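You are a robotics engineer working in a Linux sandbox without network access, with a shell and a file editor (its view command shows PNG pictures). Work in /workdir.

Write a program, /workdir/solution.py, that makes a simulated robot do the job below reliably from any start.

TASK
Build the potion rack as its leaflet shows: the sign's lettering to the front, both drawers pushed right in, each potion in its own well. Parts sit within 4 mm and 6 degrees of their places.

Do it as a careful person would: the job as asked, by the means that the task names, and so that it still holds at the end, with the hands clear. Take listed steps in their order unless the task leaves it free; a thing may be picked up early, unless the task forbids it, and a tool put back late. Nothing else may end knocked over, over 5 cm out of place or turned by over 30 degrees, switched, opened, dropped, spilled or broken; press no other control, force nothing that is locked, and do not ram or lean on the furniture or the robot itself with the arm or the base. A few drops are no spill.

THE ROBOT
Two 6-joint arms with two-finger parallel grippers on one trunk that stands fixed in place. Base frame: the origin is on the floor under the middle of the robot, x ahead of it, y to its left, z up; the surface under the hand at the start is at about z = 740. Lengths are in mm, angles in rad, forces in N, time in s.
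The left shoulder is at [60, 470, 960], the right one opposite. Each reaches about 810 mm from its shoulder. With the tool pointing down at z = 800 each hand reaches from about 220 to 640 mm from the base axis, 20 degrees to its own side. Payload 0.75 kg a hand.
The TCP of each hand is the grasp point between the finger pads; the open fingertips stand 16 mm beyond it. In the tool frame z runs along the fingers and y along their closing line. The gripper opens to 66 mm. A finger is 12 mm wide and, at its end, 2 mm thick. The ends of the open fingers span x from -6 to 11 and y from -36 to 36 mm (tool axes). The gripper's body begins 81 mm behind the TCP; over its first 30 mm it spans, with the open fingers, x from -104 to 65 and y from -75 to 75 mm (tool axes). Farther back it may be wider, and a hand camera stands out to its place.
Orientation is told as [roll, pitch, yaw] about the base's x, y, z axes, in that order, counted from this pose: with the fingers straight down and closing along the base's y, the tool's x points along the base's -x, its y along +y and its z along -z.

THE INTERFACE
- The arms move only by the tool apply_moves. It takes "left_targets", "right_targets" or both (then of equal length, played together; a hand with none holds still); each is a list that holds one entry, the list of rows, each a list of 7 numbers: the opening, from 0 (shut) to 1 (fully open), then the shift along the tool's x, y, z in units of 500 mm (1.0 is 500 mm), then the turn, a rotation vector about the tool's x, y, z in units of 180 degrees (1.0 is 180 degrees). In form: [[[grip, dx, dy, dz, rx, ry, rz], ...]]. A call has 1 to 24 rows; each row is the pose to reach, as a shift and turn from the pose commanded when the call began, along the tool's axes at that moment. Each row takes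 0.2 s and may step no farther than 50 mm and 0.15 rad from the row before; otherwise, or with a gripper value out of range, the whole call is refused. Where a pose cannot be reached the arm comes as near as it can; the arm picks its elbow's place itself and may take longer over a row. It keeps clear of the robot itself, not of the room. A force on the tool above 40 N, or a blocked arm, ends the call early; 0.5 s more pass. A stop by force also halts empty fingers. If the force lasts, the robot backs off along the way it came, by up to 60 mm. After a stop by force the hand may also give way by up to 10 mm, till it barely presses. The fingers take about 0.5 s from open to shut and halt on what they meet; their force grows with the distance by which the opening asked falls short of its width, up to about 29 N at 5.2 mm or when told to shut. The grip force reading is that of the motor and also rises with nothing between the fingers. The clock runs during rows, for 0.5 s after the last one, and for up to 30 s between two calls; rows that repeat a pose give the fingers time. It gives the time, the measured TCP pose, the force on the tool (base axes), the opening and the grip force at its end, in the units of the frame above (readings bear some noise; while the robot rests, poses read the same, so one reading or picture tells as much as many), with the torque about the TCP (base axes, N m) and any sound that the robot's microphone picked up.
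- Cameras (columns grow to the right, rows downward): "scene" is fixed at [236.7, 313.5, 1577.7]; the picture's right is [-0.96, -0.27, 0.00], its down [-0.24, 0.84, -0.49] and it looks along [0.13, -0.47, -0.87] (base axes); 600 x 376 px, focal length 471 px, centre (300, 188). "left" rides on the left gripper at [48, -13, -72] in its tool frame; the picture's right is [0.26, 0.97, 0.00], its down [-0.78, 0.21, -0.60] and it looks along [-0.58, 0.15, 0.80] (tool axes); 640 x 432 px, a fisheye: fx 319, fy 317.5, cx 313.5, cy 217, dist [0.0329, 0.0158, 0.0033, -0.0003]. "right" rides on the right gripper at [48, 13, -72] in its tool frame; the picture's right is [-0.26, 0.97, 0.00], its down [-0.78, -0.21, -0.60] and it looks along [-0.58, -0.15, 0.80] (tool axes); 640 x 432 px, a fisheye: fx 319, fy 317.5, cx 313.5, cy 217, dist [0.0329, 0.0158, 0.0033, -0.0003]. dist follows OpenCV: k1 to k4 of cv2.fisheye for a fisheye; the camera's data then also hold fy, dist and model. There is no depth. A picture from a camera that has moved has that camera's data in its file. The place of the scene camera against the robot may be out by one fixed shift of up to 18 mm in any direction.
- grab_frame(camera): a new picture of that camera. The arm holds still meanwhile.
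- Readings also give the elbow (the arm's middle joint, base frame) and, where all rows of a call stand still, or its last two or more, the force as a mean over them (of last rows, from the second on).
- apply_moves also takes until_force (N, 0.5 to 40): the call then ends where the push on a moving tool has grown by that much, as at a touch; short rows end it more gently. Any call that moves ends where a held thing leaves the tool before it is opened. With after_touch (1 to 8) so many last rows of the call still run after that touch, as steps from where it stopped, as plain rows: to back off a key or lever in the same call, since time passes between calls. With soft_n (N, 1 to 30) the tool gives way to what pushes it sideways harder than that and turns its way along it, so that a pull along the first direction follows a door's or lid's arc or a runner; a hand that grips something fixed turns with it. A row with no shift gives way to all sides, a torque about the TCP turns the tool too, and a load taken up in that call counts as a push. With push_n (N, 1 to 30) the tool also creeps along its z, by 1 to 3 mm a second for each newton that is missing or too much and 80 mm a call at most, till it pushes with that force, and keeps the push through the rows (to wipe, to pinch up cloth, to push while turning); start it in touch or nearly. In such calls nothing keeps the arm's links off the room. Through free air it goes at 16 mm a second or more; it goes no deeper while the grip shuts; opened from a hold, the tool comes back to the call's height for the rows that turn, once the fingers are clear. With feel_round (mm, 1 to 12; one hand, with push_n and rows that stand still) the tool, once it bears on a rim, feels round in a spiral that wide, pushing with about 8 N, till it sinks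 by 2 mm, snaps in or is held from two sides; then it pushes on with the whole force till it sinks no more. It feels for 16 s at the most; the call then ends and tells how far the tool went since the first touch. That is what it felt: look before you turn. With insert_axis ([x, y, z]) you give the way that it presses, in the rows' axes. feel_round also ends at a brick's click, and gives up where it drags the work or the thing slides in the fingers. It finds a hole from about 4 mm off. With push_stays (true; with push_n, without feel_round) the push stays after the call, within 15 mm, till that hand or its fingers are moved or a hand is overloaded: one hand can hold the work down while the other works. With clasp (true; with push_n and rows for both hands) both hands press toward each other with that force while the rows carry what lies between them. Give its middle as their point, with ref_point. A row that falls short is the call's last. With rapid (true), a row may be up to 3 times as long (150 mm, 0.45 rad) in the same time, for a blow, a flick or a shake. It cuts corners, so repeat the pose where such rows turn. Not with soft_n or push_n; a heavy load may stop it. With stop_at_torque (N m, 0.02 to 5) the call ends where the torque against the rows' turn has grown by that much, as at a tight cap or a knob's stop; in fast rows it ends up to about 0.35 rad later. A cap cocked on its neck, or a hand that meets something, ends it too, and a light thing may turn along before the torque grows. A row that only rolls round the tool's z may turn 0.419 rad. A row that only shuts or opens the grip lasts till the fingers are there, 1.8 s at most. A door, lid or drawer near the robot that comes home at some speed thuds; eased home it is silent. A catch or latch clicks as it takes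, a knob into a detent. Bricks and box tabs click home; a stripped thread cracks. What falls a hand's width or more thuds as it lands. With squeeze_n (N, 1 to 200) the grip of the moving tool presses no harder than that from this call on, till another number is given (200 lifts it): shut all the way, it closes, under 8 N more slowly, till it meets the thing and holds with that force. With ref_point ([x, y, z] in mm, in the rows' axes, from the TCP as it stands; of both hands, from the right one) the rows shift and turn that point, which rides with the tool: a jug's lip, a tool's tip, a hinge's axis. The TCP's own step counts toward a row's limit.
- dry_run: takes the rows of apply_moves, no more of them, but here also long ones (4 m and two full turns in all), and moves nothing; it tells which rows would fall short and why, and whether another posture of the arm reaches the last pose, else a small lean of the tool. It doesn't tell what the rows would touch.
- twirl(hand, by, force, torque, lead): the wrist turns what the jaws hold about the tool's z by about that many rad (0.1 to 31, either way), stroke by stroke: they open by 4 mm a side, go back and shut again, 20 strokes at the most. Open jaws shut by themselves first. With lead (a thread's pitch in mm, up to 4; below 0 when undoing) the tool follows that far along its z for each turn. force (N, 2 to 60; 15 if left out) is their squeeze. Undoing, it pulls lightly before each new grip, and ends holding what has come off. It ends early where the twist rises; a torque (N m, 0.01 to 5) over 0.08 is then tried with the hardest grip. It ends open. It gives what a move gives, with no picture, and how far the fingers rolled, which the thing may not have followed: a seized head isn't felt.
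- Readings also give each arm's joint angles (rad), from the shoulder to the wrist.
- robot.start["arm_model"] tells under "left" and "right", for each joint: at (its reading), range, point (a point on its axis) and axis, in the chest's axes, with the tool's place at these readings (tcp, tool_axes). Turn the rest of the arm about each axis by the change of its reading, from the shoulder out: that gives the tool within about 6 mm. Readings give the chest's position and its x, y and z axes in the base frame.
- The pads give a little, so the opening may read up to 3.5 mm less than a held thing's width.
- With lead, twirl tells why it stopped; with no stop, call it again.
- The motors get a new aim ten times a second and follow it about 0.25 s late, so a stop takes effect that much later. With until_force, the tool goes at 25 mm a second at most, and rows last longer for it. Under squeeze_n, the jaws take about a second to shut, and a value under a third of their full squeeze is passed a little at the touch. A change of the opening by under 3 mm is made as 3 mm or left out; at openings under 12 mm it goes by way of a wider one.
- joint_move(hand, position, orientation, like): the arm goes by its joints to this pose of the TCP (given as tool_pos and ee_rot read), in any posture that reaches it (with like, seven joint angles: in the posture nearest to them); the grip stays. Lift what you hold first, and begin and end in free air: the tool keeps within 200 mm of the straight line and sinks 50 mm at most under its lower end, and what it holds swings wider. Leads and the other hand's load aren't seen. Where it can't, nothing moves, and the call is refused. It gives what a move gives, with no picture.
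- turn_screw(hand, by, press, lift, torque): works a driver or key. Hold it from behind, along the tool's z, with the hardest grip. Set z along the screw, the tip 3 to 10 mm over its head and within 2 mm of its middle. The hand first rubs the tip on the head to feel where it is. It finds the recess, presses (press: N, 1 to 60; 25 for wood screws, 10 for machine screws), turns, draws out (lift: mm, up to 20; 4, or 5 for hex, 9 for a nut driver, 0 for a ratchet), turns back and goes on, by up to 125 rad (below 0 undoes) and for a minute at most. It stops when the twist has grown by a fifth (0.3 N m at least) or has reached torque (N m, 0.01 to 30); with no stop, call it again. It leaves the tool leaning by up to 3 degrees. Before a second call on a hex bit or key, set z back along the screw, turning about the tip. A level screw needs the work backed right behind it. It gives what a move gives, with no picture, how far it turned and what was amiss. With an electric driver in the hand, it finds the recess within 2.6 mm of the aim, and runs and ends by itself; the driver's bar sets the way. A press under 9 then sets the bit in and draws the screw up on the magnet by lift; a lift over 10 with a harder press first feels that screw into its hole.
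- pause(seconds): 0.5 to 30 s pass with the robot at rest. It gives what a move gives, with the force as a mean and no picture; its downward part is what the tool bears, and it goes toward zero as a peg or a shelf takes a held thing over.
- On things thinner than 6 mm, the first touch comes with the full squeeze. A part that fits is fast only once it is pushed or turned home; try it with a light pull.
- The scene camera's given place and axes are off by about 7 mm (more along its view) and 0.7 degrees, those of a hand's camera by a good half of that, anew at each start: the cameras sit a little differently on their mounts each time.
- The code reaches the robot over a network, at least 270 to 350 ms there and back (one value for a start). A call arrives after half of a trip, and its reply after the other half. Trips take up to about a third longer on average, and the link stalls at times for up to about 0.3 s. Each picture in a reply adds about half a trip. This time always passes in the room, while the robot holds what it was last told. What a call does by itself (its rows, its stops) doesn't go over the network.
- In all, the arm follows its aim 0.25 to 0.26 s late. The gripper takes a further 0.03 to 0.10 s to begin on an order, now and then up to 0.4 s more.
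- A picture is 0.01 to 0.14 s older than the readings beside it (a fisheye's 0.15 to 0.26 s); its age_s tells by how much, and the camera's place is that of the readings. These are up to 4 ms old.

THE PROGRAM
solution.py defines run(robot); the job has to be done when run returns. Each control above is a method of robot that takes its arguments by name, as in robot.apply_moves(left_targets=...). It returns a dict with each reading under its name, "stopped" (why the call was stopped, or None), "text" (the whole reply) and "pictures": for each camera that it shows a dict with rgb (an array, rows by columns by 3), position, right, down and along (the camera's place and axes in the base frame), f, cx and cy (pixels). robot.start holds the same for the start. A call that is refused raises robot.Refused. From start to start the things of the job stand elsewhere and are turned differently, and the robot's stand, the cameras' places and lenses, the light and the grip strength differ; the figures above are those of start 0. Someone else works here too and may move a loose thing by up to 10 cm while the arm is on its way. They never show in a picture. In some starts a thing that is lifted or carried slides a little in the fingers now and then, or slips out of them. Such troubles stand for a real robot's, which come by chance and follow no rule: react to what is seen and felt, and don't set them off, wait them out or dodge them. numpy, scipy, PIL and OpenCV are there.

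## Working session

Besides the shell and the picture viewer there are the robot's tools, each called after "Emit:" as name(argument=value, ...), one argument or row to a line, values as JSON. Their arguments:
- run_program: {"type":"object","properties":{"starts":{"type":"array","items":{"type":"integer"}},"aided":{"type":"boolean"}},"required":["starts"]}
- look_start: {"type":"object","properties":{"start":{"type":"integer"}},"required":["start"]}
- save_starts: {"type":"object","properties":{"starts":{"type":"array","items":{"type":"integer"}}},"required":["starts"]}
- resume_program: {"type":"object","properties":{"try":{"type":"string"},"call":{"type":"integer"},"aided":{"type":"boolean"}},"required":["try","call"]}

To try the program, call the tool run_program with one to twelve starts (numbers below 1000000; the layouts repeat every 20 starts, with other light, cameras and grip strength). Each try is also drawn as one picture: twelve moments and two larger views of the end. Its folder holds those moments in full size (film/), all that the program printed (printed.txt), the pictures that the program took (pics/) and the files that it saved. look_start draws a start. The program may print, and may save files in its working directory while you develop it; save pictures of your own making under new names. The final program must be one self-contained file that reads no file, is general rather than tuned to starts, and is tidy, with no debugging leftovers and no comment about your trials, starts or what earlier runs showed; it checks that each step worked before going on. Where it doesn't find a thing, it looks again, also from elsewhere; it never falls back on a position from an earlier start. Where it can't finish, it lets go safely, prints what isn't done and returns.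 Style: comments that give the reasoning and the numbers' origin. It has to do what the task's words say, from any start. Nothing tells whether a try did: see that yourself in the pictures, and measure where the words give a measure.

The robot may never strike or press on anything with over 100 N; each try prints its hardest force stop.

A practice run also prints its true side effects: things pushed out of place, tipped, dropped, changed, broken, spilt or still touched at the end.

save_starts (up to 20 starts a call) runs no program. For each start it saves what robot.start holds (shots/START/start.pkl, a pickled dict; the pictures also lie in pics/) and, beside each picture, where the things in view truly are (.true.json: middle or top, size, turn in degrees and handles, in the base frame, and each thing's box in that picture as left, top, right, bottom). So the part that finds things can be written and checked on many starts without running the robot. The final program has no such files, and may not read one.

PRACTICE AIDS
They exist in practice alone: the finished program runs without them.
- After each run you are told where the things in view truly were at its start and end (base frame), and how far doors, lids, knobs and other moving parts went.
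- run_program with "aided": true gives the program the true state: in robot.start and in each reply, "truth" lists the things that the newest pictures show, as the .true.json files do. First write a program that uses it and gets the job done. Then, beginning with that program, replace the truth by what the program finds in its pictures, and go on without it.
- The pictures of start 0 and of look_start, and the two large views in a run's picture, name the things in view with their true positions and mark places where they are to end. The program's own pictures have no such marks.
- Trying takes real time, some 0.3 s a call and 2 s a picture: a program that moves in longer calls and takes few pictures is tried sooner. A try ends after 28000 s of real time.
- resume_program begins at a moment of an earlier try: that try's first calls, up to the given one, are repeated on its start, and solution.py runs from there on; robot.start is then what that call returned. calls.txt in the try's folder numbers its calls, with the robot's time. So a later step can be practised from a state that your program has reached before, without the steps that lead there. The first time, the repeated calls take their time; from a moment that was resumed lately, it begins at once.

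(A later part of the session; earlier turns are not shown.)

```bash
cd /workdir && cat src/f_plan.py src/g_route.py
```

```text
from e_bench import *

# ----------------------------------------------------------------------------
# Grasps, clearances and paths
# ----------------------------------------------------------------------------

PINCH = np.array([4.4, 0, 11])  # the middle of the patch with which the fingertips hold, in the tool's frame
FAR = 25.0  # gaps beyond this aren't worked out


def gap(shape, where, other, other_where):
    """The distance between two shapes; below 0 where they overlap."""
    relative, least = inv(other_where) @ where, FAR
    if np.linalg.norm(apply(relative, shape.middle) - other.middle) < shape.radius + other.radius + FAR:
        for a, b, a_in_b in (shape, other, relative), (other, shape, inv(relative)):
            points = apply(a_in_b, a.wires)
            points = points[((points > b.low - FAR) & (points < b.high + FAR)).all(1)]
            least = min(least, b.gaps(points).min(initial=FAR))
    return least


@functools.lru_cache(None)
def hand_shape(hand_sign, opening):
    fingers = [moved(shift(y=side * opening / 2), solid) for side in (-1, 1) for solid in sum(finger_solids(side), [])]
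    return Shape([], fingers + palm_solids(hand_sign))


class Grasp:
    """The tool's pose in a part's frame. flaw rates it for carrying, seating_flaw for fitting the part in."""

    def __init__(self, tool, width, flaw, seating_flaw):
        self.tool, self.width, self.flaw, self.seating_flaw = tool, width, flaw, seating_flaw
        self.pinch = apply(tool, PINCH)
        self.wide, self.loose = int(min(width + 18, OPENING)), int(min(width + 8, OPENING))

    def fits(self, width):
        """The pads give, so the opening reads up to 3.5 mm less than the part's width."""
        return max(self.width - 4, 0.6) < width < self.width + 2.5


# Where each kind of part can be pinched: the point, the closing line, the width, and the two flaws.
# Only one of the places that a part's symmetry makes alike is listed.
NEVER = np.inf
PINCHES = {
    "side": [((x, 0, z), EY, 8, flaw, seating) for x, z, flaw, seating in (
        (-42, 36, 0.8, 3), (-22, 38, 0.3, 0.2), (-4, 40, 0.1, 0), (0, 56, 0, 0.4), (2, 78, 0, 1.5), (20, 44, 0, 0.9),
        (22, 76, 0, 2), (44, 40, 0.3, 3), (44, 70, 0.2, 4), (44, 105, 0.2, 8), (44, 138, 0.3, NEVER))]
    + [((44, y, z), EX, 24, 2 + abs(y) / 3, NEVER) for y in (-3, 0, 3) for z in (112, 135)]
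    + [((-46, y, 32), EZ, 36, 3.5, NEVER) for y in (-3, 3)],
    "divider": [((x, 0, z), EY, 8, 0, seating) for x, z, seating in ((0, 32, 0), (-11, 32, 0.2), (-24, 34, 2.5))]
    + [((x, y, z), EZ, width, 3, NEVER) for x, z, width in ((-29, 31.5, 35), (-10, 24.5, 49)) for y in (-3, 3)],
    "tread": [((0, y, 9), EX, 42, y / 100, y / 25) for y in (0, 10, 20, 35)]
    + [((0, 66, 9), EX, 42, 0.8, NEVER), ((0, 76, 7), EZ, 14, 1, NEVER), ((-12, 0, 7), EZ, 14, 1, 3), ((0, 50, 5), EX, 42, 1.5, NEVER)],
    "sign": [((0, y, z), EX, 6, abs(y) / 80, abs(y) / 60)
             for y, z in ((0, 27), (-24, 26), (24, 26), (-48, 25), (48, 25), (-72, 22), (72, 22))]
    + [((x, y, width / 2), EZ, width, 3, NEVER) for x in (-3.5, 3.5) for y, width in ((-42, 38), (0, 40), (42, 38))],
    "drawer": [((-19, 0, 21), EY, 57, 0.2, 0), ((6, 0, 21), EY, 57, 0, 3)]
    + [((-27.5, y, 27), EX, 5, 0.5, 0.5) for y in (-15, 15)] + [((6, y, 23), EY, 3, 1, NEVER) for y in (-27, 27)]
    + [((6, y, 15.5), EZ, 31, 2, NEVER) for y in (-25, 25)],
    "potion": [((0, 0, 21), EY, 22, 0, 0), ((0, 0, 44), EY, 9.4, 1, 2)],
}
SYMMETRIES = {"divider": 2, "tread": 2, "potion": 24}  # turns about z that leave a part the same


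def pinching(point, across, angles):
    """The tool's poses that shut on a point along a line, coming at it from these angles round that line."""
    for angle, sign in itertools.product(angles, (1, -1)):
        along = rot(across * angle * DEG) @ np.roll(across, 1)
        yield pose(point, np.column_stack([np.cross(sign * across, along), sign * across, along])) @ shift(*-PINCH)


@functools.lru_cache(None)
def grasps_of(name):
    """All ways of coming at the pinches in which the hand clears the part itself."""
    found, shape = [], SHAPES[name]
    for point, across, width, *flaws in PINCHES[name.split()[-1]]:
        # The upper tread goes in between the posts, where a few degrees count.
        for tool in pinching(point, across, np.arange(0, 360, 7.5 if name == "tread" else 15)):
            grasp = Grasp(tool, width, *flaws)
            room = min(gap(hand_shape(0, grasp.wide), tool @ shift(z=-back), shape, np.eye(4)) for back in (0, 20, 45))
            if room > 3.5 and gap(hand_shape(0, int(width + 3)), tool, shape, np.eye(4)) > 0.3:
                found.append(grasp)
    if name == "tread":
        # With one finger in a well, the hand stays in front of the posts and can lean, which gives more reach.
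        found += [Grasp(tool, 11.5, 1.5, 2) for y in (-WELL_Y, WELL_Y)
                  for tool in pinching((-15.2, y, 13), EX, (250, 255, 270, 285, 290))]
    return found


def symmetries_of(name):
    count = SYMMETRIES.get(name.split()[-1], 1)
    return [turn(EZ, 360 * k / count) for k in range(count)]


def posture_flaw(arm, tools):
    """Rates the postures for a stack of tool poses; infinite where the arm can't work in them."""
    tools = shift(*-arm.error.state[12:15]) @ tools
    q = arm.kinematics.joints(tools) - arm.error.state[:6]
    stretch, wrist = arm.kinematics.stretch(tools), q[..., 4] / DEG
    margin = np.minimum(q - arm.kinematics.limits[:, 0], arm.kinematics.limits[:, 1] - q).min(-1)
    # The arm is straight at 606 mm. A straight wrist is singular, and a folded one nears the forearm.
    flaw = (np.maximum(stretch - 555, 0) / 25) ** 2 + (np.maximum(45 - wrist, 0) / 12) ** 2
    flaw = flaw + (np.maximum(wrist - 92, 0) / 12) ** 2 + 0.1 * q[..., 3] ** 2 + 0.03 * q[..., 5] ** 2
    return np.where((stretch < 598) & (wrist > 22) & (wrist < 112) & (margin > 0.12), flaw, np.inf)


def crowding(arm, opening, tools, obstacles):
    """Rates how near the hand comes to the obstacles in these poses; infinite where it would touch."""
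    shape, flaw = hand_shape(arm.kinematics.hand_sign, opening), 0.0
    for body in obstacles:
        where = body.pose
        least = min(gap(shape, tool, body.shape, where) for tool in tools)
        if least < 1:
            return np.inf
        # Within 3.5 mm the hand's error may make it graze, which is harmless on the board and the plinth.
        nearness = (max(12 - least, 0) / 5) ** 2 + 3 * max(3.5 - least, 0)
        flaw += nearness * (0.3 if body.name in ("board", "plinth") else 1)
    return flaw


def forearm_points(arm, q):
    points = arm.kinematics.frames(q + arm.error.state[:6])[0] + arm.error.state[12:15]
    return np.linspace(points[2], points[3], 8)


def room_at(bench, arm, q):
    """The least gap between the arm, with what it holds, and all else."""
    tool, other = arm.error.true_pose(q), bench.other(arm)
    moving = [(hand_shape(arm.kinematics.hand_sign, int(max(arm.opening, arm.width))), tool)]
    if arm.held:
        moving.append((arm.held.shape, tool @ arm.held.local))
    obstacles = bench.obstacles(arm.held) + other.bodies
    least = min(gap(*mover, body.shape, body.pose) for mover in moving for body in obstacles)
    # A forearm is taken as 40 mm in radius.
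    own, others = forearm_points(arm, q), forearm_points(other, other.q)
    least = min([least, np.linalg.norm(own[:, None] - others, axis=2).min() - 80]
                + [shape.gaps(apply(inv(where), others)).min() - 40 for shape, where in moving]
                + [body.shape.gaps(apply(inv(body.pose), own)).min() - 40 for body in obstacles])
    return least


def raised(arm, q, height):
    """The posture so much higher, drawn in toward the shoulder as far as the reach asks for."""
    tool = shift(z=height) @ arm.kinematics.tool(q)
    inward = unit((arm.kinematics.shoulder - apply(tool, (0, 0, -HAND))) * (1, 1, 0))
    for _ in range(30):
        if arm.kinematics.stretch(tool) > 590:
            tool = shift(*8 * inward) @ tool
    return arm.kinematics.joints(tool)


def plan_path(bench, arm, goal):
    """Postures, one to a row, that lead to the goal posture: straight if there is room, else over the top."""
    def spaced(*corners):
        path = []
        for a, b in zip(corners, corners[1:]):
            steps = int(np.abs((b - a) / (0.05, 0.05, 0.07, 0.1, 0.1, 0.12)).max()) + 1
            path.extend(np.linspace(a, b, steps + 1)[1:])
        return path

    def has_room(path, wanted):
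        # Near its two ends, a path needn't have more room than the ends have.
        for k in random.permutation(len(path)):
            needed = min(wanted, ends[0] - 1 + 2 * k, ends[1] - 1 + 2 * (len(path) - 1 - k))
            if path[k][4] < 0.25 or room_at(bench, arm, path[k]) < needed:
                return False
        return True

    random, start = np.random.default_rng(0), arm.q
    ends = room_at(bench, arm, start), room_at(bench, arm, goal)
    heights = sorted(itertools.product((0, 50, 110, 180), repeat=2), key=sum)
    for wanted, strays in (20, 0), (20, 1), (12, 0), (12, 3), (6, 3):
        for (first, last), _ in itertools.product(heights, range(max(strays, 1))):
            corners = [start] + [raised(arm, start, first)] * (first > 0) + [raised(arm, goal, last)] * (last > 0) + [goal]
            if strays:
                k = 1 + (first > 0)
                corners.insert(k, (corners[k - 1] + corners[k]) / 2 + random.normal((0, -0.3, 0, 0, 0, 0), (0.25, 0.2, 0.25, 0.4, 0.3, 0.7)))
            limits = arm.kinematics.limits
            if all(((q > limits[:, 0]) & (q < limits[:, 1])).all() for q in corners[1:]) and has_room(spaced(*corners), wanted):
                return spaced(*corners)
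    return None
from f_plan import *

# ----------------------------------------------------------------------------
# Which hand takes a part how, and whether it has to change hands on the way
# ----------------------------------------------------------------------------

LIFT = 35.0  # clears the 12 mm rails and the 14 mm slots with room to spare
STAND_OFF = 60.0  # from so far back along the fingers the camera has the whole pinch in view
NEAR_OFF = 26.0  # the last stop: the fingertips are still outside the part
PEEP = 50  # an opening at which the camera sees well between the fingers
STANDS_ALONE = ("tread", "drawer", "potion")


class Hold:
    """An arm with a grasp. The part is relabelled by twin, one of its symmetries; way is how it is fitted in."""

    def __init__(self, flaw, arm, grasp, twin=np.eye(4), way=None):
        self.flaw, self.arm, self.grasp, self.twin, self.way = flaw, arm, grasp, twin, way


def best_holds(bench, part, where, pairs, ways, opening):
    """For each pair of arm and grasp, the best twin and way at this pose of the part; best first.

    A way's steps are displacements, in the part's axes: the hand carries the part through them, and it
    comes or goes with open fingers at the last one.
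    """
    obstacles, holds = bench.obstacles(part), []
    options = list(itertools.product(symmetries_of(part.name), ways))
    twins = np.array([twin for twin, _ in options])
    passing = np.array([[where @ step for step in way.steps] for _, way in options])
    backs = np.array([shift(z=-back) for back in (0, 25, STAND_OFF)])
    for arm, grasp in pairs:
        tools = twins @ grasp.tool
        carried = passing @ tools[:, None]
        free = carried[:, -1:] @ backs
        flaws = posture_flaw(arm, np.concatenate([free, carried[:, :-1]], 1))
        flaws = (flaws.max(1) + flaws[:, 0]) / 2 + [way.flaw(arm, apply(twin, grasp.pinch)) for twin, way in options]
        best = Hold(np.inf, arm, grasp)
        for k in np.argsort(flaws)[:12]:
            if flaws[k] < best.flaw - 0.1:
                flaw = flaws[k] + crowding(arm, getattr(grasp, opening), free[k], obstacles)
                if flaw < best.flaw:
                    flaw += crowding(arm, int(grasp.width), carried[k, :-1], obstacles) / 2
                if flaw < best.flaw:
                    best = Hold(flaw, arm, grasp, *options[k])
        if best.flaw < np.inf:
            best.flaw += 1.5 * part.failures[arm, grasp]
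            holds.append(best)
    return sorted(holds, key=lambda hold: hold.flaw)


class Upward:
    def __init__(self, where):
        self.steps = [inv(where) @ shift(z=LIFT) @ where, np.eye(4)]

    def flaw(self, arm, pinch):
        return 0.0


def pickups(bench, part, where, pairs=None):
    pairs = pairs or list(itertools.product(bench.arms, grasps_of(part.name)))
    holds = best_holds(bench, part, where, pairs, [Upward(where)], "wide")
    for hold in holds:
        hold.flaw += hold.grasp.flaw
    return sorted(holds, key=lambda hold: hold.flaw)


def seatings(bench, part, place, pairs):
    pairs = [(arm, grasp) for arm, grasp in pairs if grasp.seating_flaw < NEVER]
    holds = best_holds(bench, part, place.pose, pairs, place.ways, "loose")
    for hold in holds:
        hold.flaw += hold.grasp.seating_flaw
    return sorted(holds, key=lambda hold: hold.flaw)


def meeting(bench, part, giver, taker, twin):
    """The best pose of the part in the air for passing it on, with its flaw; None if the hands would clash."""
    given, taken = giver.grasp.tool, twin @ taker.grasp.tool
    hands = [hand_shape(hold.arm.kinematics.hand_sign, hold.grasp.wide) for hold in (giver, taker)]
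    room = min(gap(hands[0], given @ shift(z=-a), hands[1], taken @ shift(z=-b)) for a, b in ((0, 0), (25, 0), (0, 25)))
    if room < 12 or given[:3, 2] @ taken[:3, 2] > 0.45:
        return None
    # The hands come from their own sides. The turn about the line between them and the place are free.
    across = unit(given[:3, 2] - taken[:3, 2]) * giver.arm.kinematics.hand_sign
    other = unit(np.cross(across, np.roll(given[:3, 1], 1) + 0.1 * given[:3, 0]))
    centred = inv(pose((given[:3, 3] + taken[:3, 3]) / 2, np.column_stack([other, across, np.cross(other, across)])))
    wheres = np.array([shift(x, y, z) @ turn(EX, roll) @ turn(EY, angle) @ centred
                       for x, y, z, roll, angle in itertools.product((300, 360, 420), (-60, 0, 60), (900, 950, 1000),
                                                                     (-25, 0, 25), range(0, 360, 30))])
    flaws = (wheres[:, 2, 3] - 900) / 500 + (max(20 - room, 0) / 5) ** 2
    for hold, tool in (giver, given), (taker, taken):
        flaws = flaws + np.maximum(*(posture_flaw(hold.arm, wheres @ tool @ shift(z=-back)) for back in (0, STAND_OFF)))
    for k in np.argsort(flaws)[:60]:
        moving = [(part.shape, wheres[k])] + [(hand, wheres[k] @ tool @ shift(z=-back))
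                                              for hand, tool in zip(hands, (given, taken)) for back in (0, STAND_OFF)]
        if flaws[k] < np.inf and all(gap(*mover, body.shape, body.pose) >= FAR for mover in moving for body in bench.obstacles(part)):
            return flaws[k], wheres[k]
    return None


def free_spots(bench, part):
    """Upright poses on the board that leave the part well clear of all else, the handiest first."""
    yaws = {"tread": (0, 30, 60, 90, 120, 150), "drawer": (0, 60, -60)}.get(part.name, (0,))
    spots = [bench.board.pose @ shift(x, y) @ turn(EZ, yaw)
             for x in range(-155, 0, 15) for y in range(-300, 301, 30) for yaw in yaws]
    spots.sort(key=lambda spot: np.hypot(spot[0, 3] - 330, spot[1, 3]))
    board = bench.board.shape
    for spot in spots:
        corners = apply(inv(bench.board.pose) @ spot, part.shape.corners)[:, :2]
        if ((corners > board.low[:2] + 3) & (corners < board.high[:2] - 3)).all() and all(
                gap(part.shape, spot, body.shape, body.pose) > 18 for body in bench.things[1:] if body is not part):
            if gap(part.shape, shift(z=4) @ spot, board, bench.board.pose) > 3.9:
                yield spot


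class Route:
    """The next moves for a part: its first hold, then straight to its seat, to the other hand or to a spot."""

    def __init__(self, flaw, first, seat=None, taker=None, meeting=None, spot=None):
        self.flaw, self.first, self.seat, self.taker, self.meeting, self.spot = flaw, first, seat, taker, meeting, spot


def direct_route(firsts, seats):
    seat_of = {(seat.arm, seat.grasp): seat for seat in seats}
    routes = [Route(first.flaw + seat.flaw, first, seat=seat) for first in firsts if (seat := seat_of.get((first.arm, first.grasp)))]
    return min(routes, key=lambda route: route.flaw, default=Route(np.inf, None))


def route_by_spot(bench, part, firsts, seats, best):
    """Improves on the best route by setting the part down and taking it anew."""
    def leg(holds, spot):
        before = {(hold.arm, hold.grasp): hold for hold in holds}
        return min(((there.flaw + before[there.arm, there.grasp].flaw, before[there.arm, there.grasp], there.twin)
                    for there in pickups(bench, part, spot, list(before))), key=lambda one: one[0], default=(np.inf,) * 3)

    if part.kind in STANDS_ALONE and best.flaw > firsts[0].flaw + seats[0].flaw + 3:
        firsts, seats = ([hold for arm in bench.arms for hold in [h for h in holds if h.arm is arm][:count]]
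                         for holds, count in ((firsts, 8 if best.first else 40), (seats, 8)))
        for spot in itertools.islice(free_spots(bench, part), 30):
            flaw, first, twin = leg(firsts, spot)
            if flaw + seats[0].flaw + 3 < best.flaw and (flaw := flaw + leg(seats, spot)[0] + 3) < best.flaw:
                best = Route(flaw, first, spot=spot @ twin)
    return best


def route_by_hands(bench, part, firsts, seats, best):
    """Improves on the best route by passing the part to the other hand. That counts as a larger flaw than a spot."""
    pairs = sorted((first.flaw + seat.flaw + 4, k, n) for k, first in enumerate(firsts[:150]) for n, seat in enumerate(seats)
                   if first.arm is not seat.arm)
    twins, met = symmetries_of(part.name), 0
    for flaw, k, n in pairs[:3000]:
        for twin in twins[::max(len(twins) // 4, 1)] if flaw < best.flaw and met < 25 else ():
            found = meeting(bench, part, firsts[k], seats[n], twin)
            met += found is not None
            if found and flaw + found[0] < best.flaw:
                best = Route(flaw + found[0], firsts[k], taker=Hold(0.0, seats[n].arm, seats[n].grasp, twin), meeting=found[1])
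    return best


def best_route(bench, part, firsts, seats):
    return route_by_hands(bench, part, firsts, seats, route_by_spot(bench, part, firsts, seats, direct_route(firsts, seats)))


def relay_route(bench, part, firsts, seats):
    """The last resort: the other hand takes the part anyhow, so long as a route leads on from there."""
    best, met = Route(np.inf, None), 0
    takers = [(first, Hold(first.flaw + grasp.flaw + 1.5 * part.failures[bench.other(first.arm), grasp], bench.other(first.arm), grasp, twin))
              for first in firsts[:12] for grasp in grasps_of(part.name) for twin in symmetries_of(part.name)[:2]]
    for k in np.argsort([taker.flaw for _, taker in takers] + RANDOM.uniform(0, 2, len(takers)))[:1500]:
        first, taker = takers[k]
        found = meeting(bench, part, first, taker, taker.twin)
        if found and taker.flaw + found[0] + 4 < best.flaw:
            flaw, met = found[0] + 4 + best_route(bench, part, [taker], seats).flaw, met + 1
            if flaw < best.flaw:
                best = Route(flaw, first, taker=taker, meeting=found[1])
            if met >= (6 if best.first else 25):
                break
    return best


def plan_route(bench, part, place):
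    """The best route from where the part is, lying or held, or None."""
    pairs = list(itertools.product(bench.arms, grasps_of(part.name)))
    held = [(arm, arm.grasp) for arm in bench.arms if arm.held is part]
    firsts = [Hold(0.0, *pair) for pair in held] or pickups(bench, part, part.pose)
    seats = seatings(bench, part, place, pairs + held)
    for plan in (best_route, relay_route) if firsts and seats else ():
        route = plan(bench, part, firsts, seats)
        if route.first:
            return route
    return None
```

```bash
cd /workdir && cat src/h_places.py src/i_act.py
```

```text
from g_route import *

# ----------------------------------------------------------------------------
# The places in the rack and the ways into them
# ----------------------------------------------------------------------------


class Way:
    """How a part is felt into an opening with 0.4 mm of play a side, by a hand that is steady to 1 mm.

    The part comes in tilted and a little aside, so that one corner is sure to dip into the opening. Dragged
    under a light push, that corner meets the opening's wall just as the rest of the part is free to drop in.
    A displacement is the pivot's shift from its place (mm) and the part's turn (degrees, a rotation vector).
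    entry is the displacement at the first touch, and end the one at which the fingers let go. Each sweep
    is a direction, the shift to be reached along it, and the depth that ends it sooner. swing is the
    direction of one more sweep that is made without the push.
    """

    def __init__(self, pivot, entry, sweeps, end=(0, 0, 0, 0, 0, 0), inward=-EZ, swing=None):
        self.pivot, self.entry, self.end = (np.array(vector, float) for vector in (pivot, entry, end))
        self.sweeps, self.inward, self.swing = sweeps, inward, swing
        self.steps = [self.displaced(displacement) for displacement in (self.before(20), self.entry, self.end)]

    def before(self, mm):
        return self.entry - np.concatenate([self.inward * mm, np.zeros(3)])

    def displaced(self, displacement):
        return pose(self.pivot + displacement[:3], rot(displacement[3:] * DEG)) @ shift(*-self.pivot)

    def displacement(self, displaced):
        return np.concatenate([apply(displaced, self.pivot) - self.pivot, rotvec(displaced[:3, :3]) / DEG])

    def flaw(self, arm, pinch):
        """Pressing on a corner twists the part in the fingers the more, the farther off to the side they hold it.
        A drag toward the arm's shoulder turns that joint's friction round, and the light push gets heavy."""
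        outward = unit(EX + arm.kinematics.hand_sign * EY)
        heavy = np.mean([1 - direction @ outward for direction, *_ in self.sweeps])
        return (np.linalg.norm(np.cross(pinch - self.pivot, self.inward)) / 40) ** 2 + heavy


def plate_ways(front, back):
    """One end of the tab dips into the slot, is drawn across it, and then along it to the slot's end.

    The other end is 9.5 mm higher, which keeps it off the rim meanwhile: there it would stick.
    """
    tilt = np.arcsin(9.5 / (back - front)) / DEG
    return [Way((x, 0, 0), (-4 * end, -1.8 * side, 14, -3 * side, tilt * end, 0), [(side * EY, 3, 4)], swing=end * EX)
            for x, end in ((front, -1), (back, 1)) for side in (-1, 1)]


def tread_ways(height):
    """The front edge is low. The sides lean by 3.3 degrees in their slots before the holes slide on the pegs."""
    return [Way((0, 0, 0), (-2, -1.3 * side, 12.6, 0, -7, 0), [(side * EY, 1.5 + height / 17, 4), (EX, 1.5, 4)],
                (0, 0, 1.2, 0, -2.5, 0)) for side in (-1, 1)]


def sign_ways():
    """First its notches drop over the forks' back prongs. Then it is drawn forward, into the forks:
    under a drag the other way the rack would tip."""
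    return [Way((-3, 0, 0), (3.5, -2.5 * side, 19.5, 0, -10, 0), [(side * EY, 2.5 + 164 / 17, 4), (-EX, 2.5, 11)]) for side in (-1, 1)]


def drawer_ways():
    """One back corner leads. 40 mm short of home the drawer stands firmly, and the fingers are still outside."""
    return [Way((42.5, 28.5 * side, 0), (-68, -2.2 * side, 2.5, 0, 0, -6 * side), [(side * EY, 2.5, 5)], (-42, 0, 1, 0, 0, 0), EX)
            for side in (-1, 1)]


def potion_ways():
    return [Way(11 * toward, (*(-2.2 * toward[:2]), 7, *(7 * np.cross(EZ, toward))), [(toward, 2.5, 4)])
            for toward in (unit(EX + EY), unit(EX - EY))]


# How far each kind of part can be from its place while it sits in it: mm along and degrees about x, y and z.
PLAYS = {"side": (0.4, 0.4, 0.1, 3.5, 0.3, 0.7), "divider": (0.4, 0.4, 0.1, 3.5, 0.3, 1), "tread": (0.8, 5, 0.5, 0.4, 1, 0.7),
         "sign": (1.2, 8, 0.5, 0.4, 4, 0.8), "drawer": (0.8, 1, 0.2, 0.3, 0.3, 1.5), "potion": (1.5, 3, 0.5, 2, 2, 0.1)}


class Place:
    """Where a part belongs, in the plinth's frame, and the places of the parts that it sits on."""

    def __init__(self, plinth, title, at, ways, supports=()):
        self.plinth, self.title, self.local, self.ways, self.supports = plinth, title, shift(*at), ways, supports
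        self.name = title if "potion" in title else title.split()[-1]
        self.play, self.part = np.multiply(PLAYS[title.split()[-1]], (1, 1, 1, DEG, DEG, DEG)), None

    @property
    def pose(self):
        """The place follows the parts under it within their play."""
        plinth, strays = self.plinth.pose, []
        for support in self.supports:
            if support.part:
                shape = support.part.shape
                nearest = np.clip((inv(support.local) @ self.local)[:3, 3], shape.low, shape.high)
                strays.append(apply(inv(plinth) @ support.part.pose, nearest) - apply(support.local, nearest))
        return plinth @ shift(*np.mean(strays or [np.zeros(3)], axis=0)) @ self.local


def leaflet_steps(plinth):
    """The leaflet's steps 2 to 9 (the plinth of step 1 lies ready); left and right are as seen from the front."""
    def both(titles, x, y, z, ways, supports=()):
        return [Place(plinth, title, (x, y * side, z), ways, supports) for title, side in zip(titles, (1, -1))]

    sides = both(("left side", "right side"), 6, SIDE_Y, 6, plate_ways(-36, 34))
    lower = Place(plinth, "lower tread", (-29, 0, 56), tread_ways(48), sides)
    upper = Place(plinth, "upper tread", (15, 0, 98), tread_ways(90), sides)
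    return [sides,
            [Place(plinth, "divider", (-13, 0, 6), plate_ways(-22, 22))],
            [lower],
            [upper],
            [Place(plinth, "sign", (50, 0, 150), sign_ways(), sides)],
            both(("left drawer", "right drawer"), -19.5, 33, PLINTH_TOP, drawer_ways()),
            both(("blue potion", "green potion"), 15, WELL_Y, 98 + WELL_FLOOR, potion_ways(), [upper]),
            both(("red potion", "yellow potion"), -29, WELL_Y, 56 + WELL_FLOOR, potion_ways(), [lower])]
from h_places import *

# ----------------------------------------------------------------------------
# Taking a part, passing it on and setting it down
# ----------------------------------------------------------------------------


def travel(bench, arm, tool):
    """Brings the hand to a true pose along a path that clears everything."""
    arm.resync()
    path = plan_path(bench, arm, arm.error.joints_for(tool))
    if path is None:
        raise Mishap(f"no free path for the {arm.name} arm")
    arm.trim[:] = 0
    arm.play(path)


def park(bench, arm):
    """High and off to its own side, out of the other arm's way and of the scene camera's view."""
    parked = pose(arm.kinematics.shoulder + (250, -20 * arm.kinematics.hand_sign, 60), FINGERS_DOWN)
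    if apart(arm.hand.pose, parked)[0] > 60:
        travel(bench, arm, parked)


def viewpoint(bench, arm, target, direction, distance):
    """The rating and the tool's pose for a view of the target from about that direction and distance."""
    random = np.random.default_rng(0)
    directions = unit(unit(np.asarray(direction, float)) + random.normal(0, 0.25, (60, 3)) * np.linspace(0, 1.5, 60)[:, None])
    cameras = []
    for along in directions:
        right = unit(np.cross(along, (0.1, 1, 0)))
        camera = pose(target - along * distance, np.column_stack([right, np.cross(along, right), along]))
        cameras += [camera @ turn(EZ, roll) for roll in range(0, 360, 20)]
    # The fingers fill the lower half of the picture, so the target is put 15 degrees above the middle.
    tools = np.array(cameras) @ turn(EX, -15) @ inv(arm.camera.local)
    flaws = posture_flaw(arm, tools) + 10 * (1 - np.array(cameras)[:, :3, 2] @ directions[0])
    for k in np.argsort(flaws)[:40]:
        if flaws[k] < np.inf and room_at(bench, arm, arm.error.joints_for(tools[k])) > 22:
            return flaws[k], tools[k]
    return np.inf, None


def sight(bench, arm, part):
    bench.look(arm, part)
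    if bench.astray:
        raise Mishap(f"the {arm.name} hand's camera doesn't see the rack where it was")
    if part.doubtful:
        raise Mishap(f"the {part.name} isn't where it was")


def close_on(bench, part, hold):
    """Comes at the part along the fingers, checking its place twice on the way, and shuts them on it."""
    arm, grasp = hold.arm, hold.grasp

    def tool(back):
        return part.pose @ hold.twin @ grasp.tool @ shift(z=-back)

    arm.opening = grasp.wide
    part.failures[arm, grasp] += 1  # until it has worked
    planned = tool(0)
    travel(bench, arm, tool(STAND_OFF))
    for _ in range(2):
        sight(bench, arm, part)
        moved_off = max(np.divide(apart(planned, tool(0)), (8, 8))) > 1
        if part.parent is None and (moved_off or any(other.doubtful for other in bench.parts)):
            raise Mishap(f"things have moved, so the grasp of the {part.name} has to be planned anew")
        if part.support[0] < 10:
            raise Mishap(f"the {arm.name} hand's camera can't see the {part.name}")
        arm.settle(tool(NEAR_OFF), 1.5, 1.0, 3)
    arm.move(tool(0), 8)
    if apart(arm.hand.pose, tool(0))[0] < 6:
        arm.settle(tool(0), 1.5, 1.0, 2)
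        arm.grip(0)
    if not grasp.fits(arm.width):
        arm.grip(min(arm.width + 6, grasp.wide))
        arm.move(arm.hand.pose @ shift(z=-STAND_OFF), 10)
        raise Mishap(f"the fingers missed the {part.name}")
    part.failures[arm, grasp] -= 1


def hold_fast(part, hold):
    """The pads square the part up. What the hand missed its aim by in their plane remains."""
    arm, pinch = hold.arm, hold.grasp.tool @ shift(*PINCH)
    arm.held, arm.grasp = part, hold.grasp
    missed = to_twist(inv(part.pose @ hold.twin @ pinch) @ arm.hand.pose @ shift(*PINCH)) * (1, 0, 1, 0, 1, 0)
    part.attach(arm.hand, pinch @ from_twist(missed) @ shift(*-PINCH), PINCH)
    if part.place:
        part.place.part = part.place = None


def has_slid(arm):
    """Whether the part has left its planned grasp by more than the plan's clearances allow. If so, notes the real one."""
    grasp, real = arm.grasp, inv(arm.held.local)
    if max(np.divide(apart(grasp.tool, real), (4, 5))) < 1:
        return False
    arm.grasp = Grasp(real, grasp.width, grasp.flaw, grasp.seating_flaw)
    return True


def let_go(arm):
    """Opens the fingers a little and draws them back the way they came."""
    part, where = arm.held, arm.held.pose
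    arm.held = None
    if part.parent is arm.hand:
        part.lay(where, 1.5, 2)
    arm.grip(arm.grasp.loose)
    arm.move(arm.hand.pose @ shift(z=-STAND_OFF), 10)


def pick_up(bench, part, hold):
    arm = hold.arm
    park(bench, bench.other(arm))
    close_on(bench, part, hold)
    part.origin = part.pose
    hold_fast(part, hold)
    arm.move(shift(z=LIFT) @ arm.hand.pose, 8)
    sight(bench, arm, part)


def hand_over(bench, part, giver, taker, meeting):
    travel(bench, giver, meeting @ inv(part.local))
    sight(bench, giver, part)
    part.doubt = part.doubt + spread(3, 1, shift(*part.shape.middle))  # the two hands' errors differ by about so much
    close_on(bench, part, taker)
    hold_fast(part, taker)
    let_go(giver)
    sight(bench, taker.arm, part)
    park(bench, giver)


def put_down(bench, arm, spot):
    part = arm.held
    travel(bench, arm, shift(z=LIFT) @ spot @ inv(part.local))
    sight(bench, arm, part)
    arm.move(shift(z=6) @ spot @ inv(part.local), 10)
    postures = arm.line(spot @ inv(part.local), 2)
    arm.play(postures)
    arm.play(postures[-1:], force=-2 * EZ)
    let_go(arm)
    part.lay(shift(z=spot[2, 3] - part.pose[2, 3]) @ part.pose, 2, 3)
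    sight(bench, arm, part)


def lay_aside(bench, arm):
    """Sets a held part down at a free spot, upright if the grasp allows, and else as it hangs where it came from."""
    part = arm.held
    for spot in itertools.islice(free_spots(bench, part), 60 * (part.kind in STANDS_ALONE)):
        for hold in pickups(bench, part, spot, [(arm, arm.grasp)]):
            return put_down(bench, arm, spot @ hold.twin)
    start = apply(part.origin, part.shape.middle) + (0, 0, 60)
    travel(bench, arm, shift(*start - apply(part.origin, part.shape.middle)) @ part.origin @ inv(part.local))
    lower_to_touch(arm)
    part.doubtful = True


def lower_to_touch(arm):
    """Lowers a held part, however it sits in the fingers, until it bears on something, and lets go."""
    try:
        arm.move(shift(z=BOARD_LEVEL - arm.hand.pose[2, 3]) @ arm.hand.pose, 4, until_force=8)
    except Mishap:
        pass  # that was the touch
    let_go(arm)
```

```bash
cd /workdir && cat src/j_find.py src/k_seat.py
```

```text
from i_act import *

# ----------------------------------------------------------------------------
# Finding things that may be anywhere
# ----------------------------------------------------------------------------

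# The turns that put a part on each of its six sides. One that has fallen among others may rest on any of them.
RESTS = [np.eye(4), turn(EX, 90), turn(EX, -90), turn(EY, 90), turn(EY, -90), turn(EY, 180)]
BEARINGS = unit(RANDOM.normal(size=(400, 3)))


@functools.lru_cache(None)
def skin_of(name):
    """Points spread evenly over a shape, their normals and materials, and the area that each shows to each bearing."""
    shape, found = SHAPES[name], []
    for eye in shape.middle + 2000 * BEARINGS[:100]:
        rays = unit(shape.middle + RANDOM.uniform(-1, 1, (80, 3)) * shape.radius - eye)
        depth, solid, normal = shape.cast(eye, rays)
        found.append(np.column_stack([eye + rays * np.minimum(depth, 1e6)[:, None], normal, shape.materials[solid]])[depth < np.inf])
    found = RANDOM.permutation(np.vstack(found))[:200]
    points, normals = found[:, :3], found[:, 3:6]
    free = np.array([shape.cast(point + 0.1 * normal, BEARINGS)[0] == np.inf for point, normal in zip(points, normals)])
    area = np.maximum(normals @ BEARINGS.T, 0) * free
    return points, normals, found[:, 6].astype(int), (area / (area.mean(1, keepdims=True) + 0.03)).T


def within(area, points):
    return ((points > area[0]) & (points < area[1])).all(-1)


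def density(tone, mean, deviation):
    """A normal density over the tones, bar a constant. Whole faces vary less than their rims, hence the 0.7."""
    return np.exp(-0.5 * (((tone - mean) / (0.7 * deviation)) ** 2).sum(-1)) / (0.7 * deviation).prod(-1)


class Clues:
    """What the colours of one picture, at half its size, tell about things that aren't known yet.

    A pixel speaks for a material as far as its colour is likelier for that than for what else could be
    there: the known thing at that pixel, or whatever is common in the picture.
    """

    def __init__(self, view, known):
        self.view, coarse = view, view.rgb[::2, ::2]
        self.width, self.pixels = coarse.shape[1], 2.0 * np.indices(coarse.shape[:2])[::-1].reshape(2, -1).T
        self.rays, self.tone = view.rays(self.pixels), tones(coarse).reshape(-1, 3) - view.cast
        self.densities = np.array([[density(self.tone, mean, deviation * slack) for mean, deviation in zip(means, TONE_SPREAD)]
                                   for means, slack in zip(TONES, TONE_SLACK)], np.float32)
        cell = TONE_SPREAD[0] / 2
        bins = tuple(((self.tone - self.tone.min(0)) / cell).astype(int).T)
        counts = np.zeros(np.max(bins, 1) + 1)
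        np.add.at(counts, bins, 1)
        self.common = (gaussian_filter(counts, 1)[bins] / len(self.tone) + 1e-5) * (2 * np.pi) ** 1.5 / cell.prod()
        self.otherwise, self.depth = self.common.copy(), np.full(len(self.tone), np.inf)
        self.explain(known)

    def explain(self, bodies):
        depth, _, material, upward, _ = self.view.render(bodies, self.pixels)
        nearer = depth < self.depth
        self.depth[nearer] = depth[nearer]
        self.otherwise[nearer] = (self.common + density(self.tone, *expected_tones(material, upward)))[nearer] / 2

    def promising_rays(self, name, area, count):
        eye, rays = self.view.camera.pose[:3, 3], self.rays
        ground = eye + rays * (BOARD_LEVEL - eye[2]) / np.minimum(rays[:, 2:], -0.01)
        odds = self.densities[np.unique(SHAPES[name].materials)].max((0, 1)) / self.otherwise
        promise = np.log(np.maximum(odds, 1)) ** 3 * (self.view.shows(self.pixels) & within(area, ground[:, :2])) + 1e-12
        return rays[RANDOM.choice(len(promise), count, p=promise / promise.sum())]

    def rate(self, name, axes, origins):
        """The evidence that the thing would account for in each pose, weighted by its share of the picture."""
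        points, normals, materials, areas = skin_of(name)
        eye = self.view.camera.pose
        sight = points @ (eye[:3, :3].T @ axes).transpose(0, 2, 1) + apply(inv(eye), origins)[:, None]
        distance, pixels = np.linalg.norm(sight, axis=2), self.view.project(sight)
        shown = self.view.shows(pixels)
        index = (pixels * shown[..., None] / 2 + 0.5).astype(int) @ (1, self.width)
        shown &= distance < self.depth[index] + 10
        bearing = (((eye[:3, 3] - origins)[:, None] @ axes)[:, 0] - SHAPES[name].middle) @ BEARINGS.T
        odds = self.densities[materials, (axes[:, 2] @ normals.T < 0.7).astype(int), index] / self.otherwise[index]
        return (areas[bearing.argmax(1)] * shown * np.log(0.05 + odds) / distance).sum(1)


class Search:
    """Finds parts in a few pictures: their colours suggest poses, and their edges decide among them.

    A guess is a row of: resting face, x and y of the middle, yaw, two angles of lean, and a height over the surface.
    """

    def __init__(self, views, board, things):
        ground = Body("ground", board.pose, SHAPES["ground"])
        self.views, self.board, self.things = views, board, list(things)
        self.clues = [Clues(view, [ground, board, *things]) for view in views]
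        # The heights of the broad surfaces on which a part could have come to rest, on a 5 mm grid.
        grid = np.stack([*np.mgrid[0:800:5, -700:700:5], np.full((160, 280), BOARD_LEVEL - 9)], -1).reshape(-1, 3)
        eye, heights = np.array([400, 0, 1e4]), grid[:, 2]
        for body in board, *things:
            reach = body.shape.cast(apply(inv(body.pose), eye), unit(grid - eye) @ body.pose[:3, :3])[0]
            heights = np.maximum(heights, eye[2] + reach * unit(grid - eye)[:, 2])
        self.levels = cv2.morphologyEx(heights.reshape(160, 280), cv2.MORPH_OPEN, np.ones((7, 7)))

    def _poses(self, shape, rests, guesses):
        axes = Rotation.from_euler("zxy", guesses[:, 3:6]).as_matrix() @ rests[guesses[:, 0].astype(int)]
        cells = np.clip((guesses[:, 1:3] + (0, 700)) / 5 + 0.5, 0, (159, 279)).astype(int)
        lowest = (axes[:, 2] @ (shape.corners - shape.middle).T).min(1)
        heights = self.levels[cells[:, 0], cells[:, 1]] + guesses[:, 6] - lowest
        return axes, np.column_stack([guesses[:, 1:3], heights]) - axes @ shape.middle

    def _first_guesses(self, name, area, rests, lean, clues, count=1000):
        """Each one puts some point of the thing on some promising pixel."""
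        rays, eye = clues.promising_rays(name, area, count), clues.view.camera.pose[:3, 3]
        guesses = np.column_stack([RANDOM.integers(len(rests), size=count), np.zeros((count, 2)),
                                   RANDOM.uniform(-np.pi, np.pi, count), RANDOM.normal(0, (DEG, DEG, 0.6), (count, 3)) * lean])
        points = RANDOM.choice(skin_of(name)[0], count)[..., None]
        for _ in range(3):
            axes, origins = self._poses(SHAPES[name], rests, guesses)
            at = origins + (axes @ points)[..., 0]
            guesses[:, 1:3] += (eye + rays * (at[:, 2:] - eye[2]) / np.minimum(rays[:, 2:], -0.2) - at)[:, :2]
        return guesses

    def suggestions(self, name, area, rests, lean):
        """Breeds poses that cover the pixels which speak for the thing. Gives the best few that differ."""
        shape, rests = SHAPES[name], np.array(rests)[:, :3, :3]
        guesses = np.vstack([self._first_guesses(name, area, rests, lean, clues) for clues in self.clues for _ in rests])
        for scale in 1, 0.7, 0.5, 0.3, 0.2, 0.1, 0:
            axes, origins = self._poses(shape, rests, guesses)
            values = np.concatenate([sum(clues.rate(name, axes[k:k + 500], origins[k:k + 500]) for clues in self.clues)
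                                     for k in range(0, len(guesses), 500)])
            values[~within(area, guesses[:, 1:3])] = -np.inf
            order = np.argsort(-values)
            niches = np.round(guesses[order, :4] / (1, 15 + shape.radius / 2, 15 + shape.radius / 2, 0.8))
            best = order[np.sort(np.unique(niches, axis=0, return_index=True)[1])[:int(15 + 45 * scale)]]
            strides = 0, shape.radius / 6, shape.radius / 6, 0.25, lean * DEG / 2, lean * DEG / 2, lean / 3
            steps = RANDOM.normal(0, strides, (25, len(best), 7)) * scale
            guesses = (guesses[best] + steps * (np.arange(25) > 0)[:, None, None]).reshape(-1, 7)
        kept = []
        for where in (pose(origins[k], axes[k]) for k in best if values[k] > 0):
            if not any(alike(name, where, other) for other in kept) and not self._clashes(shape, where):
                kept.append(where)
        return [(where, min(lean / 2, 6)) for where in kept[:8]]

    def _clashes(self, shape, where):
        """Whether it cuts into a known thing or coincides with one. The plinth's slots are only drawn on it."""
        return any(gap(shape, where, body.shape, body.pose) < -3.5
                   or np.linalg.norm(apply(where, shape.middle) - apply(body.pose, body.shape.middle)) < 6
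                   for body in self.things if body.name != "plinth")

    def find(self, part, poses):
        """Puts the part at the best of these poses, once fitted, if the pictures bear it out. Each comes with its lean."""
        found, last = [], part.pose
        for where, lean in poses:
            level = inv(where) @ shift(*apply(where, part.shape.middle))
            part.put(where, None, spread((5, 5, 0.7 + lean / 2), (0.7 + lean, 0.7 + lean, 9), level))
            fit = Fit(self.views, [self.board, *self.things, part], [part]).run()
            count, share = fit.support(part)
            # A right pose has three quarters of its edge points or more, a wrong one seldom half.
            if count >= 25 and share > 0.65 and not self._clashes(part.shape, part.pose):
                found.append((count * (share - 0.55), part.pose, fit.doubt_of(part)))
            fit.restore(fit.priors)
        part.local = last
        if found:
            _, where, doubt = max(found, key=lambda one: one[0])
            part.lay(where, 1, 1)
            part.doubt = part.doubt + doubt
            self.things.append(part)
            for clues in self.clues:
                clues.explain([part])
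        return bool(found)


def alike(name, a, b):
    middle = SHAPES[name].middle
    turned = min(apart(a @ twin, b)[1] for twin in symmetries_of(name))
    return np.linalg.norm(apply(a, middle) - apply(b, middle)) < 8 and turned < 15


def guess_plinth(view):
    """The plinth is redder than the board round it, in any light. Slides its outline over a plan view in 5 mm cells."""
    cells = np.stack([*np.mgrid[200:800:5, -450:450:5], np.full((120, 180), BOARD_LEVEL + PLINTH_TOP)], -1)
    pixels = view.pixels(cells)
    tone, shown = tones(view.sample(pixels) ** (1 / GAMMA)), view.shows(pixels)
    # Neither the black fingers nor the white leaflet have a say.
    shown &= tone[..., 0] > np.percentile(tone[shown][:, 0], 75) - 0.7
    shown &= tone[..., 1] > np.median(tone[shown][:, 1]) - 0.1
    redness = tone[..., 1] - tone[..., 2]
    redness = np.clip(redness - np.median(redness[shown]), -0.15, 0.3) * shown
    guesses = []
    for yaw in range(-45, 46, 3):
        around = np.stack([*np.mgrid[-170:171:5, -170:171:5], np.zeros((69, 69))], -1) @ rot(EZ * yaw * DEG)
        outside = (np.abs(around) - SHAPES["plinth"].high)[..., :2].max(-1) - 0.1
        (inner, n), (outer, m) = ([cv2.filter2D(np.float32(image), -1, np.float32(zone), borderType=cv2.BORDER_CONSTANT)
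                                   for image in (redness, shown)] for zone in (outside < 0, (outside > 0) & (outside < 30)))
        score = (inner / (n + 1) - outer / (m + 1)) * np.sqrt(np.abs(n * m) / (n + m + 1))
        guesses.append((score.max(), shift(*cells.reshape(-1, 3)[score.argmax(), :2], BOARD_LEVEL) @ turn(EZ, yaw)))
    return max(guesses, key=lambda guess: guess[0])[1]


def see_plinth(arm, view):
    """The plinth's pose by this hand's readings, which may be tilted by their error; None if it isn't in view."""
    guess, doubt = guess_plinth(view), spread((6, 6, 14), (4, 4, 3))
    for stray in np.zeros(6), *RANDOM.multivariate_normal(np.zeros(6), doubt, 5):
        plinth = Body("plinth", guess @ from_twist(stray), SHAPES["plinth"], doubt=doubt)
        board = Body("board", np.eye(4), SHAPES["board"], plinth)
        count, share = Fit([view], [plinth, board, *arm.bodies], [plinth, board]).run(balance=True).support(plinth)
        if count > 60 and share > 0.85:
            return plinth.pose
    return None
from j_find import *

# ----------------------------------------------------------------------------
# Feeling a part into its place
# ----------------------------------------------------------------------------


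class Seating:
    """One attempt along one way. command is the displacement that the arm is told, which a touch keeps it from."""

    PUSH = 2.5  # N: enough to stay in touch, too little to twist a part in the fingers
    DRAG = 4.0  # N: above the friction of that push, well under the 10 N that shift the board

    def __init__(self, bench, arm, place, way):
        self.bench, self.arm, self.part, self.place, self.way = bench, arm, arm.held, place, way
        self.command = way.entry.copy()

    def tool(self, displacement):
        return self.place.pose @ self.way.displaced(displacement) @ inv(self.part.local)

    @property
    def displacement(self):
        return self.way.displacement(inv(self.place.pose) @ self.part.pose)

    def depth(self, displacement):
        return (displacement - self.way.entry)[:3] @ self.way.inward

    def lean(self, command, push=PUSH, rows=2):
        commands = np.linspace(self.command, command, rows + 1)[1:]
        self.arm.play([self.arm.error.joints_for(self.tool(step)) for step in commands], force=push and push * self.way.inward)
        self.command = command

    def land(self):
        for mm in 20, 6:
            self.arm.move(self.tool(self.way.before(mm)), 10)
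            sight(self.bench, self.arm, self.part)
            if has_slid(self.arm):
                raise Mishap(f"the {self.part.name} has slid in the fingers")
        self.arm.settle(self.tool(self.way.before(5)), 0.9, 0.4, 3)
        self.arm.play(self.arm.line(self.tool(self.way.entry), 2))
        self.lean(self.way.entry)

    def sweep(self, direction, goal, deep_enough):
        """Drags the part until it is there, has dropped in or is blocked, and then eases off to a light lean."""
        inward, most = self.way.inward, 2 + self.DRAG * self.arm.give(direction)
        while True:
            now = self.displacement
            lead = (self.command - now)[:3] @ direction
            step = inward * max(self.depth(now) - self.depth(self.command), 0)
            if self.depth(now) > deep_enough or now[:3] @ direction > goal or lead > most:
                self.command = self.command + np.concatenate([step - direction * max(lead - most / 3, 0), np.zeros(3)])
                return
            self.lean(self.command + np.concatenate([step + direction * np.clip(most / 4, 1, 2), np.zeros(3)]))

    def swing_in(self, depth):
        """With the pivot hanging this deep, draws the part to the end of its slot and straightens it there."""
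        way = self.way
        self.command = self.displacement
        self.command[2] = way.entry[2] - depth
        while (self.command - self.displacement)[:3] @ way.swing < 2.5 and self.displacement[:3] @ way.swing < 3:
            self.lean(self.command + np.concatenate([1.5 * way.swing, np.zeros(3)]), None)
        self.lean(np.concatenate([self.command[:3], way.end[3:]]), None, rows=8)

    def sink(self, push, rocking=np.zeros(6)):
        """Follows the part in. The command is never more than 4 mm ahead, or the part would turn in the fingers."""
        way = self.way
        while True:
            before = self.depth(self.displacement)
            rest = max(self.depth(way.end) - before - 4, 0)
            self.lean(way.end + rocking - np.concatenate([way.inward * rest, np.zeros(3)]), push)
            if rest == 0 or self.depth(self.displacement) < before + 1:
                return

    def press_home(self):
        """Straightens the part while it still leans on the walls, then pushes, and rocks it if it binds."""
        way = self.way
        self.lean(np.concatenate([self.command[:3], way.end[3:]]), rows=5)
        self.sink(self.PUSH)
        # Along the view, the pictures can be out by 3 mm. So a part that won't budge is given ever more, up to
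        # where it is still safe to let go; a view from the side then tells whether it sits.
        for push, near_enough in (3, 1.5), (5, 2.5), (8, 3.5), (None, 4.5):
            sight(self.bench, self.arm, self.part)
            left = way.end - self.displacement
            if left[:3] @ way.inward < near_enough and np.abs(left[3:5]).max() < 4:
                return True
            if not push or self.depth(self.displacement) < 2 or apart(self.arm.grasp.tool, inv(self.part.local))[1] > 10:
                return False
            for across in np.delete(np.eye(3), np.abs(way.inward).argmax(), axis=0):
                for sign in 1, -1, 0:
                    self.sink(push, sign * np.concatenate([2 * across, 1.5 * across]))

    def back_out(self):
        now, self.arm.trim[:] = self.displacement, 0
        self.arm.move(self.tool(now - np.concatenate([self.way.inward * (self.depth(now) + 18), np.zeros(3)])), 6)

    def run(self):
        self.land()
        # The arm's give makes the first touch read 2 mm deep. More than that means that the part is held higher than seen.
        excess = np.clip(self.depth(self.displacement) - 2, 0, 3)
        for direction, goal, deep_enough in self.way.sweeps:
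            self.sweep(direction, goal, deep_enough + excess)
        self.lean(self.command)
        sight(self.bench, self.arm, self.part)
        if self.depth(self.displacement) > 3:
            if self.way.swing is not None:
                self.swing_in(5.5 + excess / 2)
            if self.press_home():
                self.lean(self.displacement, 1)
                return True
        self.back_out()
        return False


def seat(bench, part, hold, place):
    """Fits the held part in and lets go. The retries take turns among the ways that need the same posture."""
    arm = hold.arm
    part.relabel(inv(hold.twin))
    arm.grasp = Grasp(hold.twin @ hold.grasp.tool, hold.grasp.width, hold.grasp.flaw, hold.grasp.seating_flaw)
    ways = [hold.way] + [way for way in place.ways if way is not hold.way and np.linalg.norm((way.entry - hold.way.entry)[3:]) < 7]
    travel(bench, arm, Seating(bench, arm, place, hold.way).tool(hold.way.before(20)))
    for way in itertools.islice(itertools.cycle(ways), 4):
        if Seating(bench, arm, place, way).run():
            let_go(arm)
            # Its place guides it sideways. How deep it has gone and how it leans is for the picture to tell.
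            guide = np.where(np.abs(way.inward), 2, place.play[:3] / 2 + 0.2)
            part.put(place.pose @ shift(*way.end[:3]), None, spread(guide, (1.5, 1.5, 0.5 if way.inward[2] else 1.5)))
            sight(bench, arm, part)
            return
    part.failures[arm, hold.grasp] += 1
    raise Mishap(f"the {place.title} didn't go in")


def push_drawer(bench, drawer, place):
    """Pushes a drawer that stands in its bay right in, with the shut fingertips on its knob."""
    knob, options, obstacles = apply(place.pose, (-42.5, 0, 18)), [], bench.obstacles(drawer)
    way_left = max((inv(drawer.pose) @ place.pose)[0, 3], 0)
    for arm, tilt, yaw, flip in itertools.product(bench.arms, (20, 32, 45), (-40, -20, 0, 20, 40), (0, 180)):
        tool = shift(*knob) @ turn(EZ, yaw) @ turn(EY, -tilt) @ pose(axes=FINGERS_DOWN) @ turn(EZ, flip)
        corner = np.array([4.4 + 5 * np.sign(tool[0, 0]), 0, 16])  # the one of the fingertips' corners that leads
        tools = np.array([shift(-back) @ tool @ shift(*-corner) for back in (-2, way_left / 2, way_left + 12)])
        flaw = posture_flaw(arm, tools).max() + abs(yaw) / 50 + apart(arm.hand.pose, tool)[0] / 200
        if flaw < np.inf:
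            options.append((flaw + crowding(arm, 0, tools, obstacles) + crowding(arm, PEEP, tools[2:], obstacles), arm, tools))
    flaw, arm, tools = min(options, key=lambda option: option[0], default=(np.inf, None, None))
    if flaw == np.inf:
        raise Mishap(f"no hand can reach the {place.title}'s knob")
    park(bench, bench.other(arm))
    arm.opening = PEEP
    travel(bench, arm, tools[2])
    sight(bench, arm, drawer)
    arm.grip(0)
    arm.settle(drawer.pose @ shift(-7) @ inv(place.pose) @ tools[0])
    postures = arm.line(tools[0], 3)
    arm.play(postures)
    arm.play(postures[-1:] * 2, force=3 * place.pose[:3, 0])
    drawer.lay(place.pose, 3, 1)
    arm.move(shift(-30) @ tools[0], 10)
    arm.grip(PEEP)
    sight(bench, arm, drawer)
```

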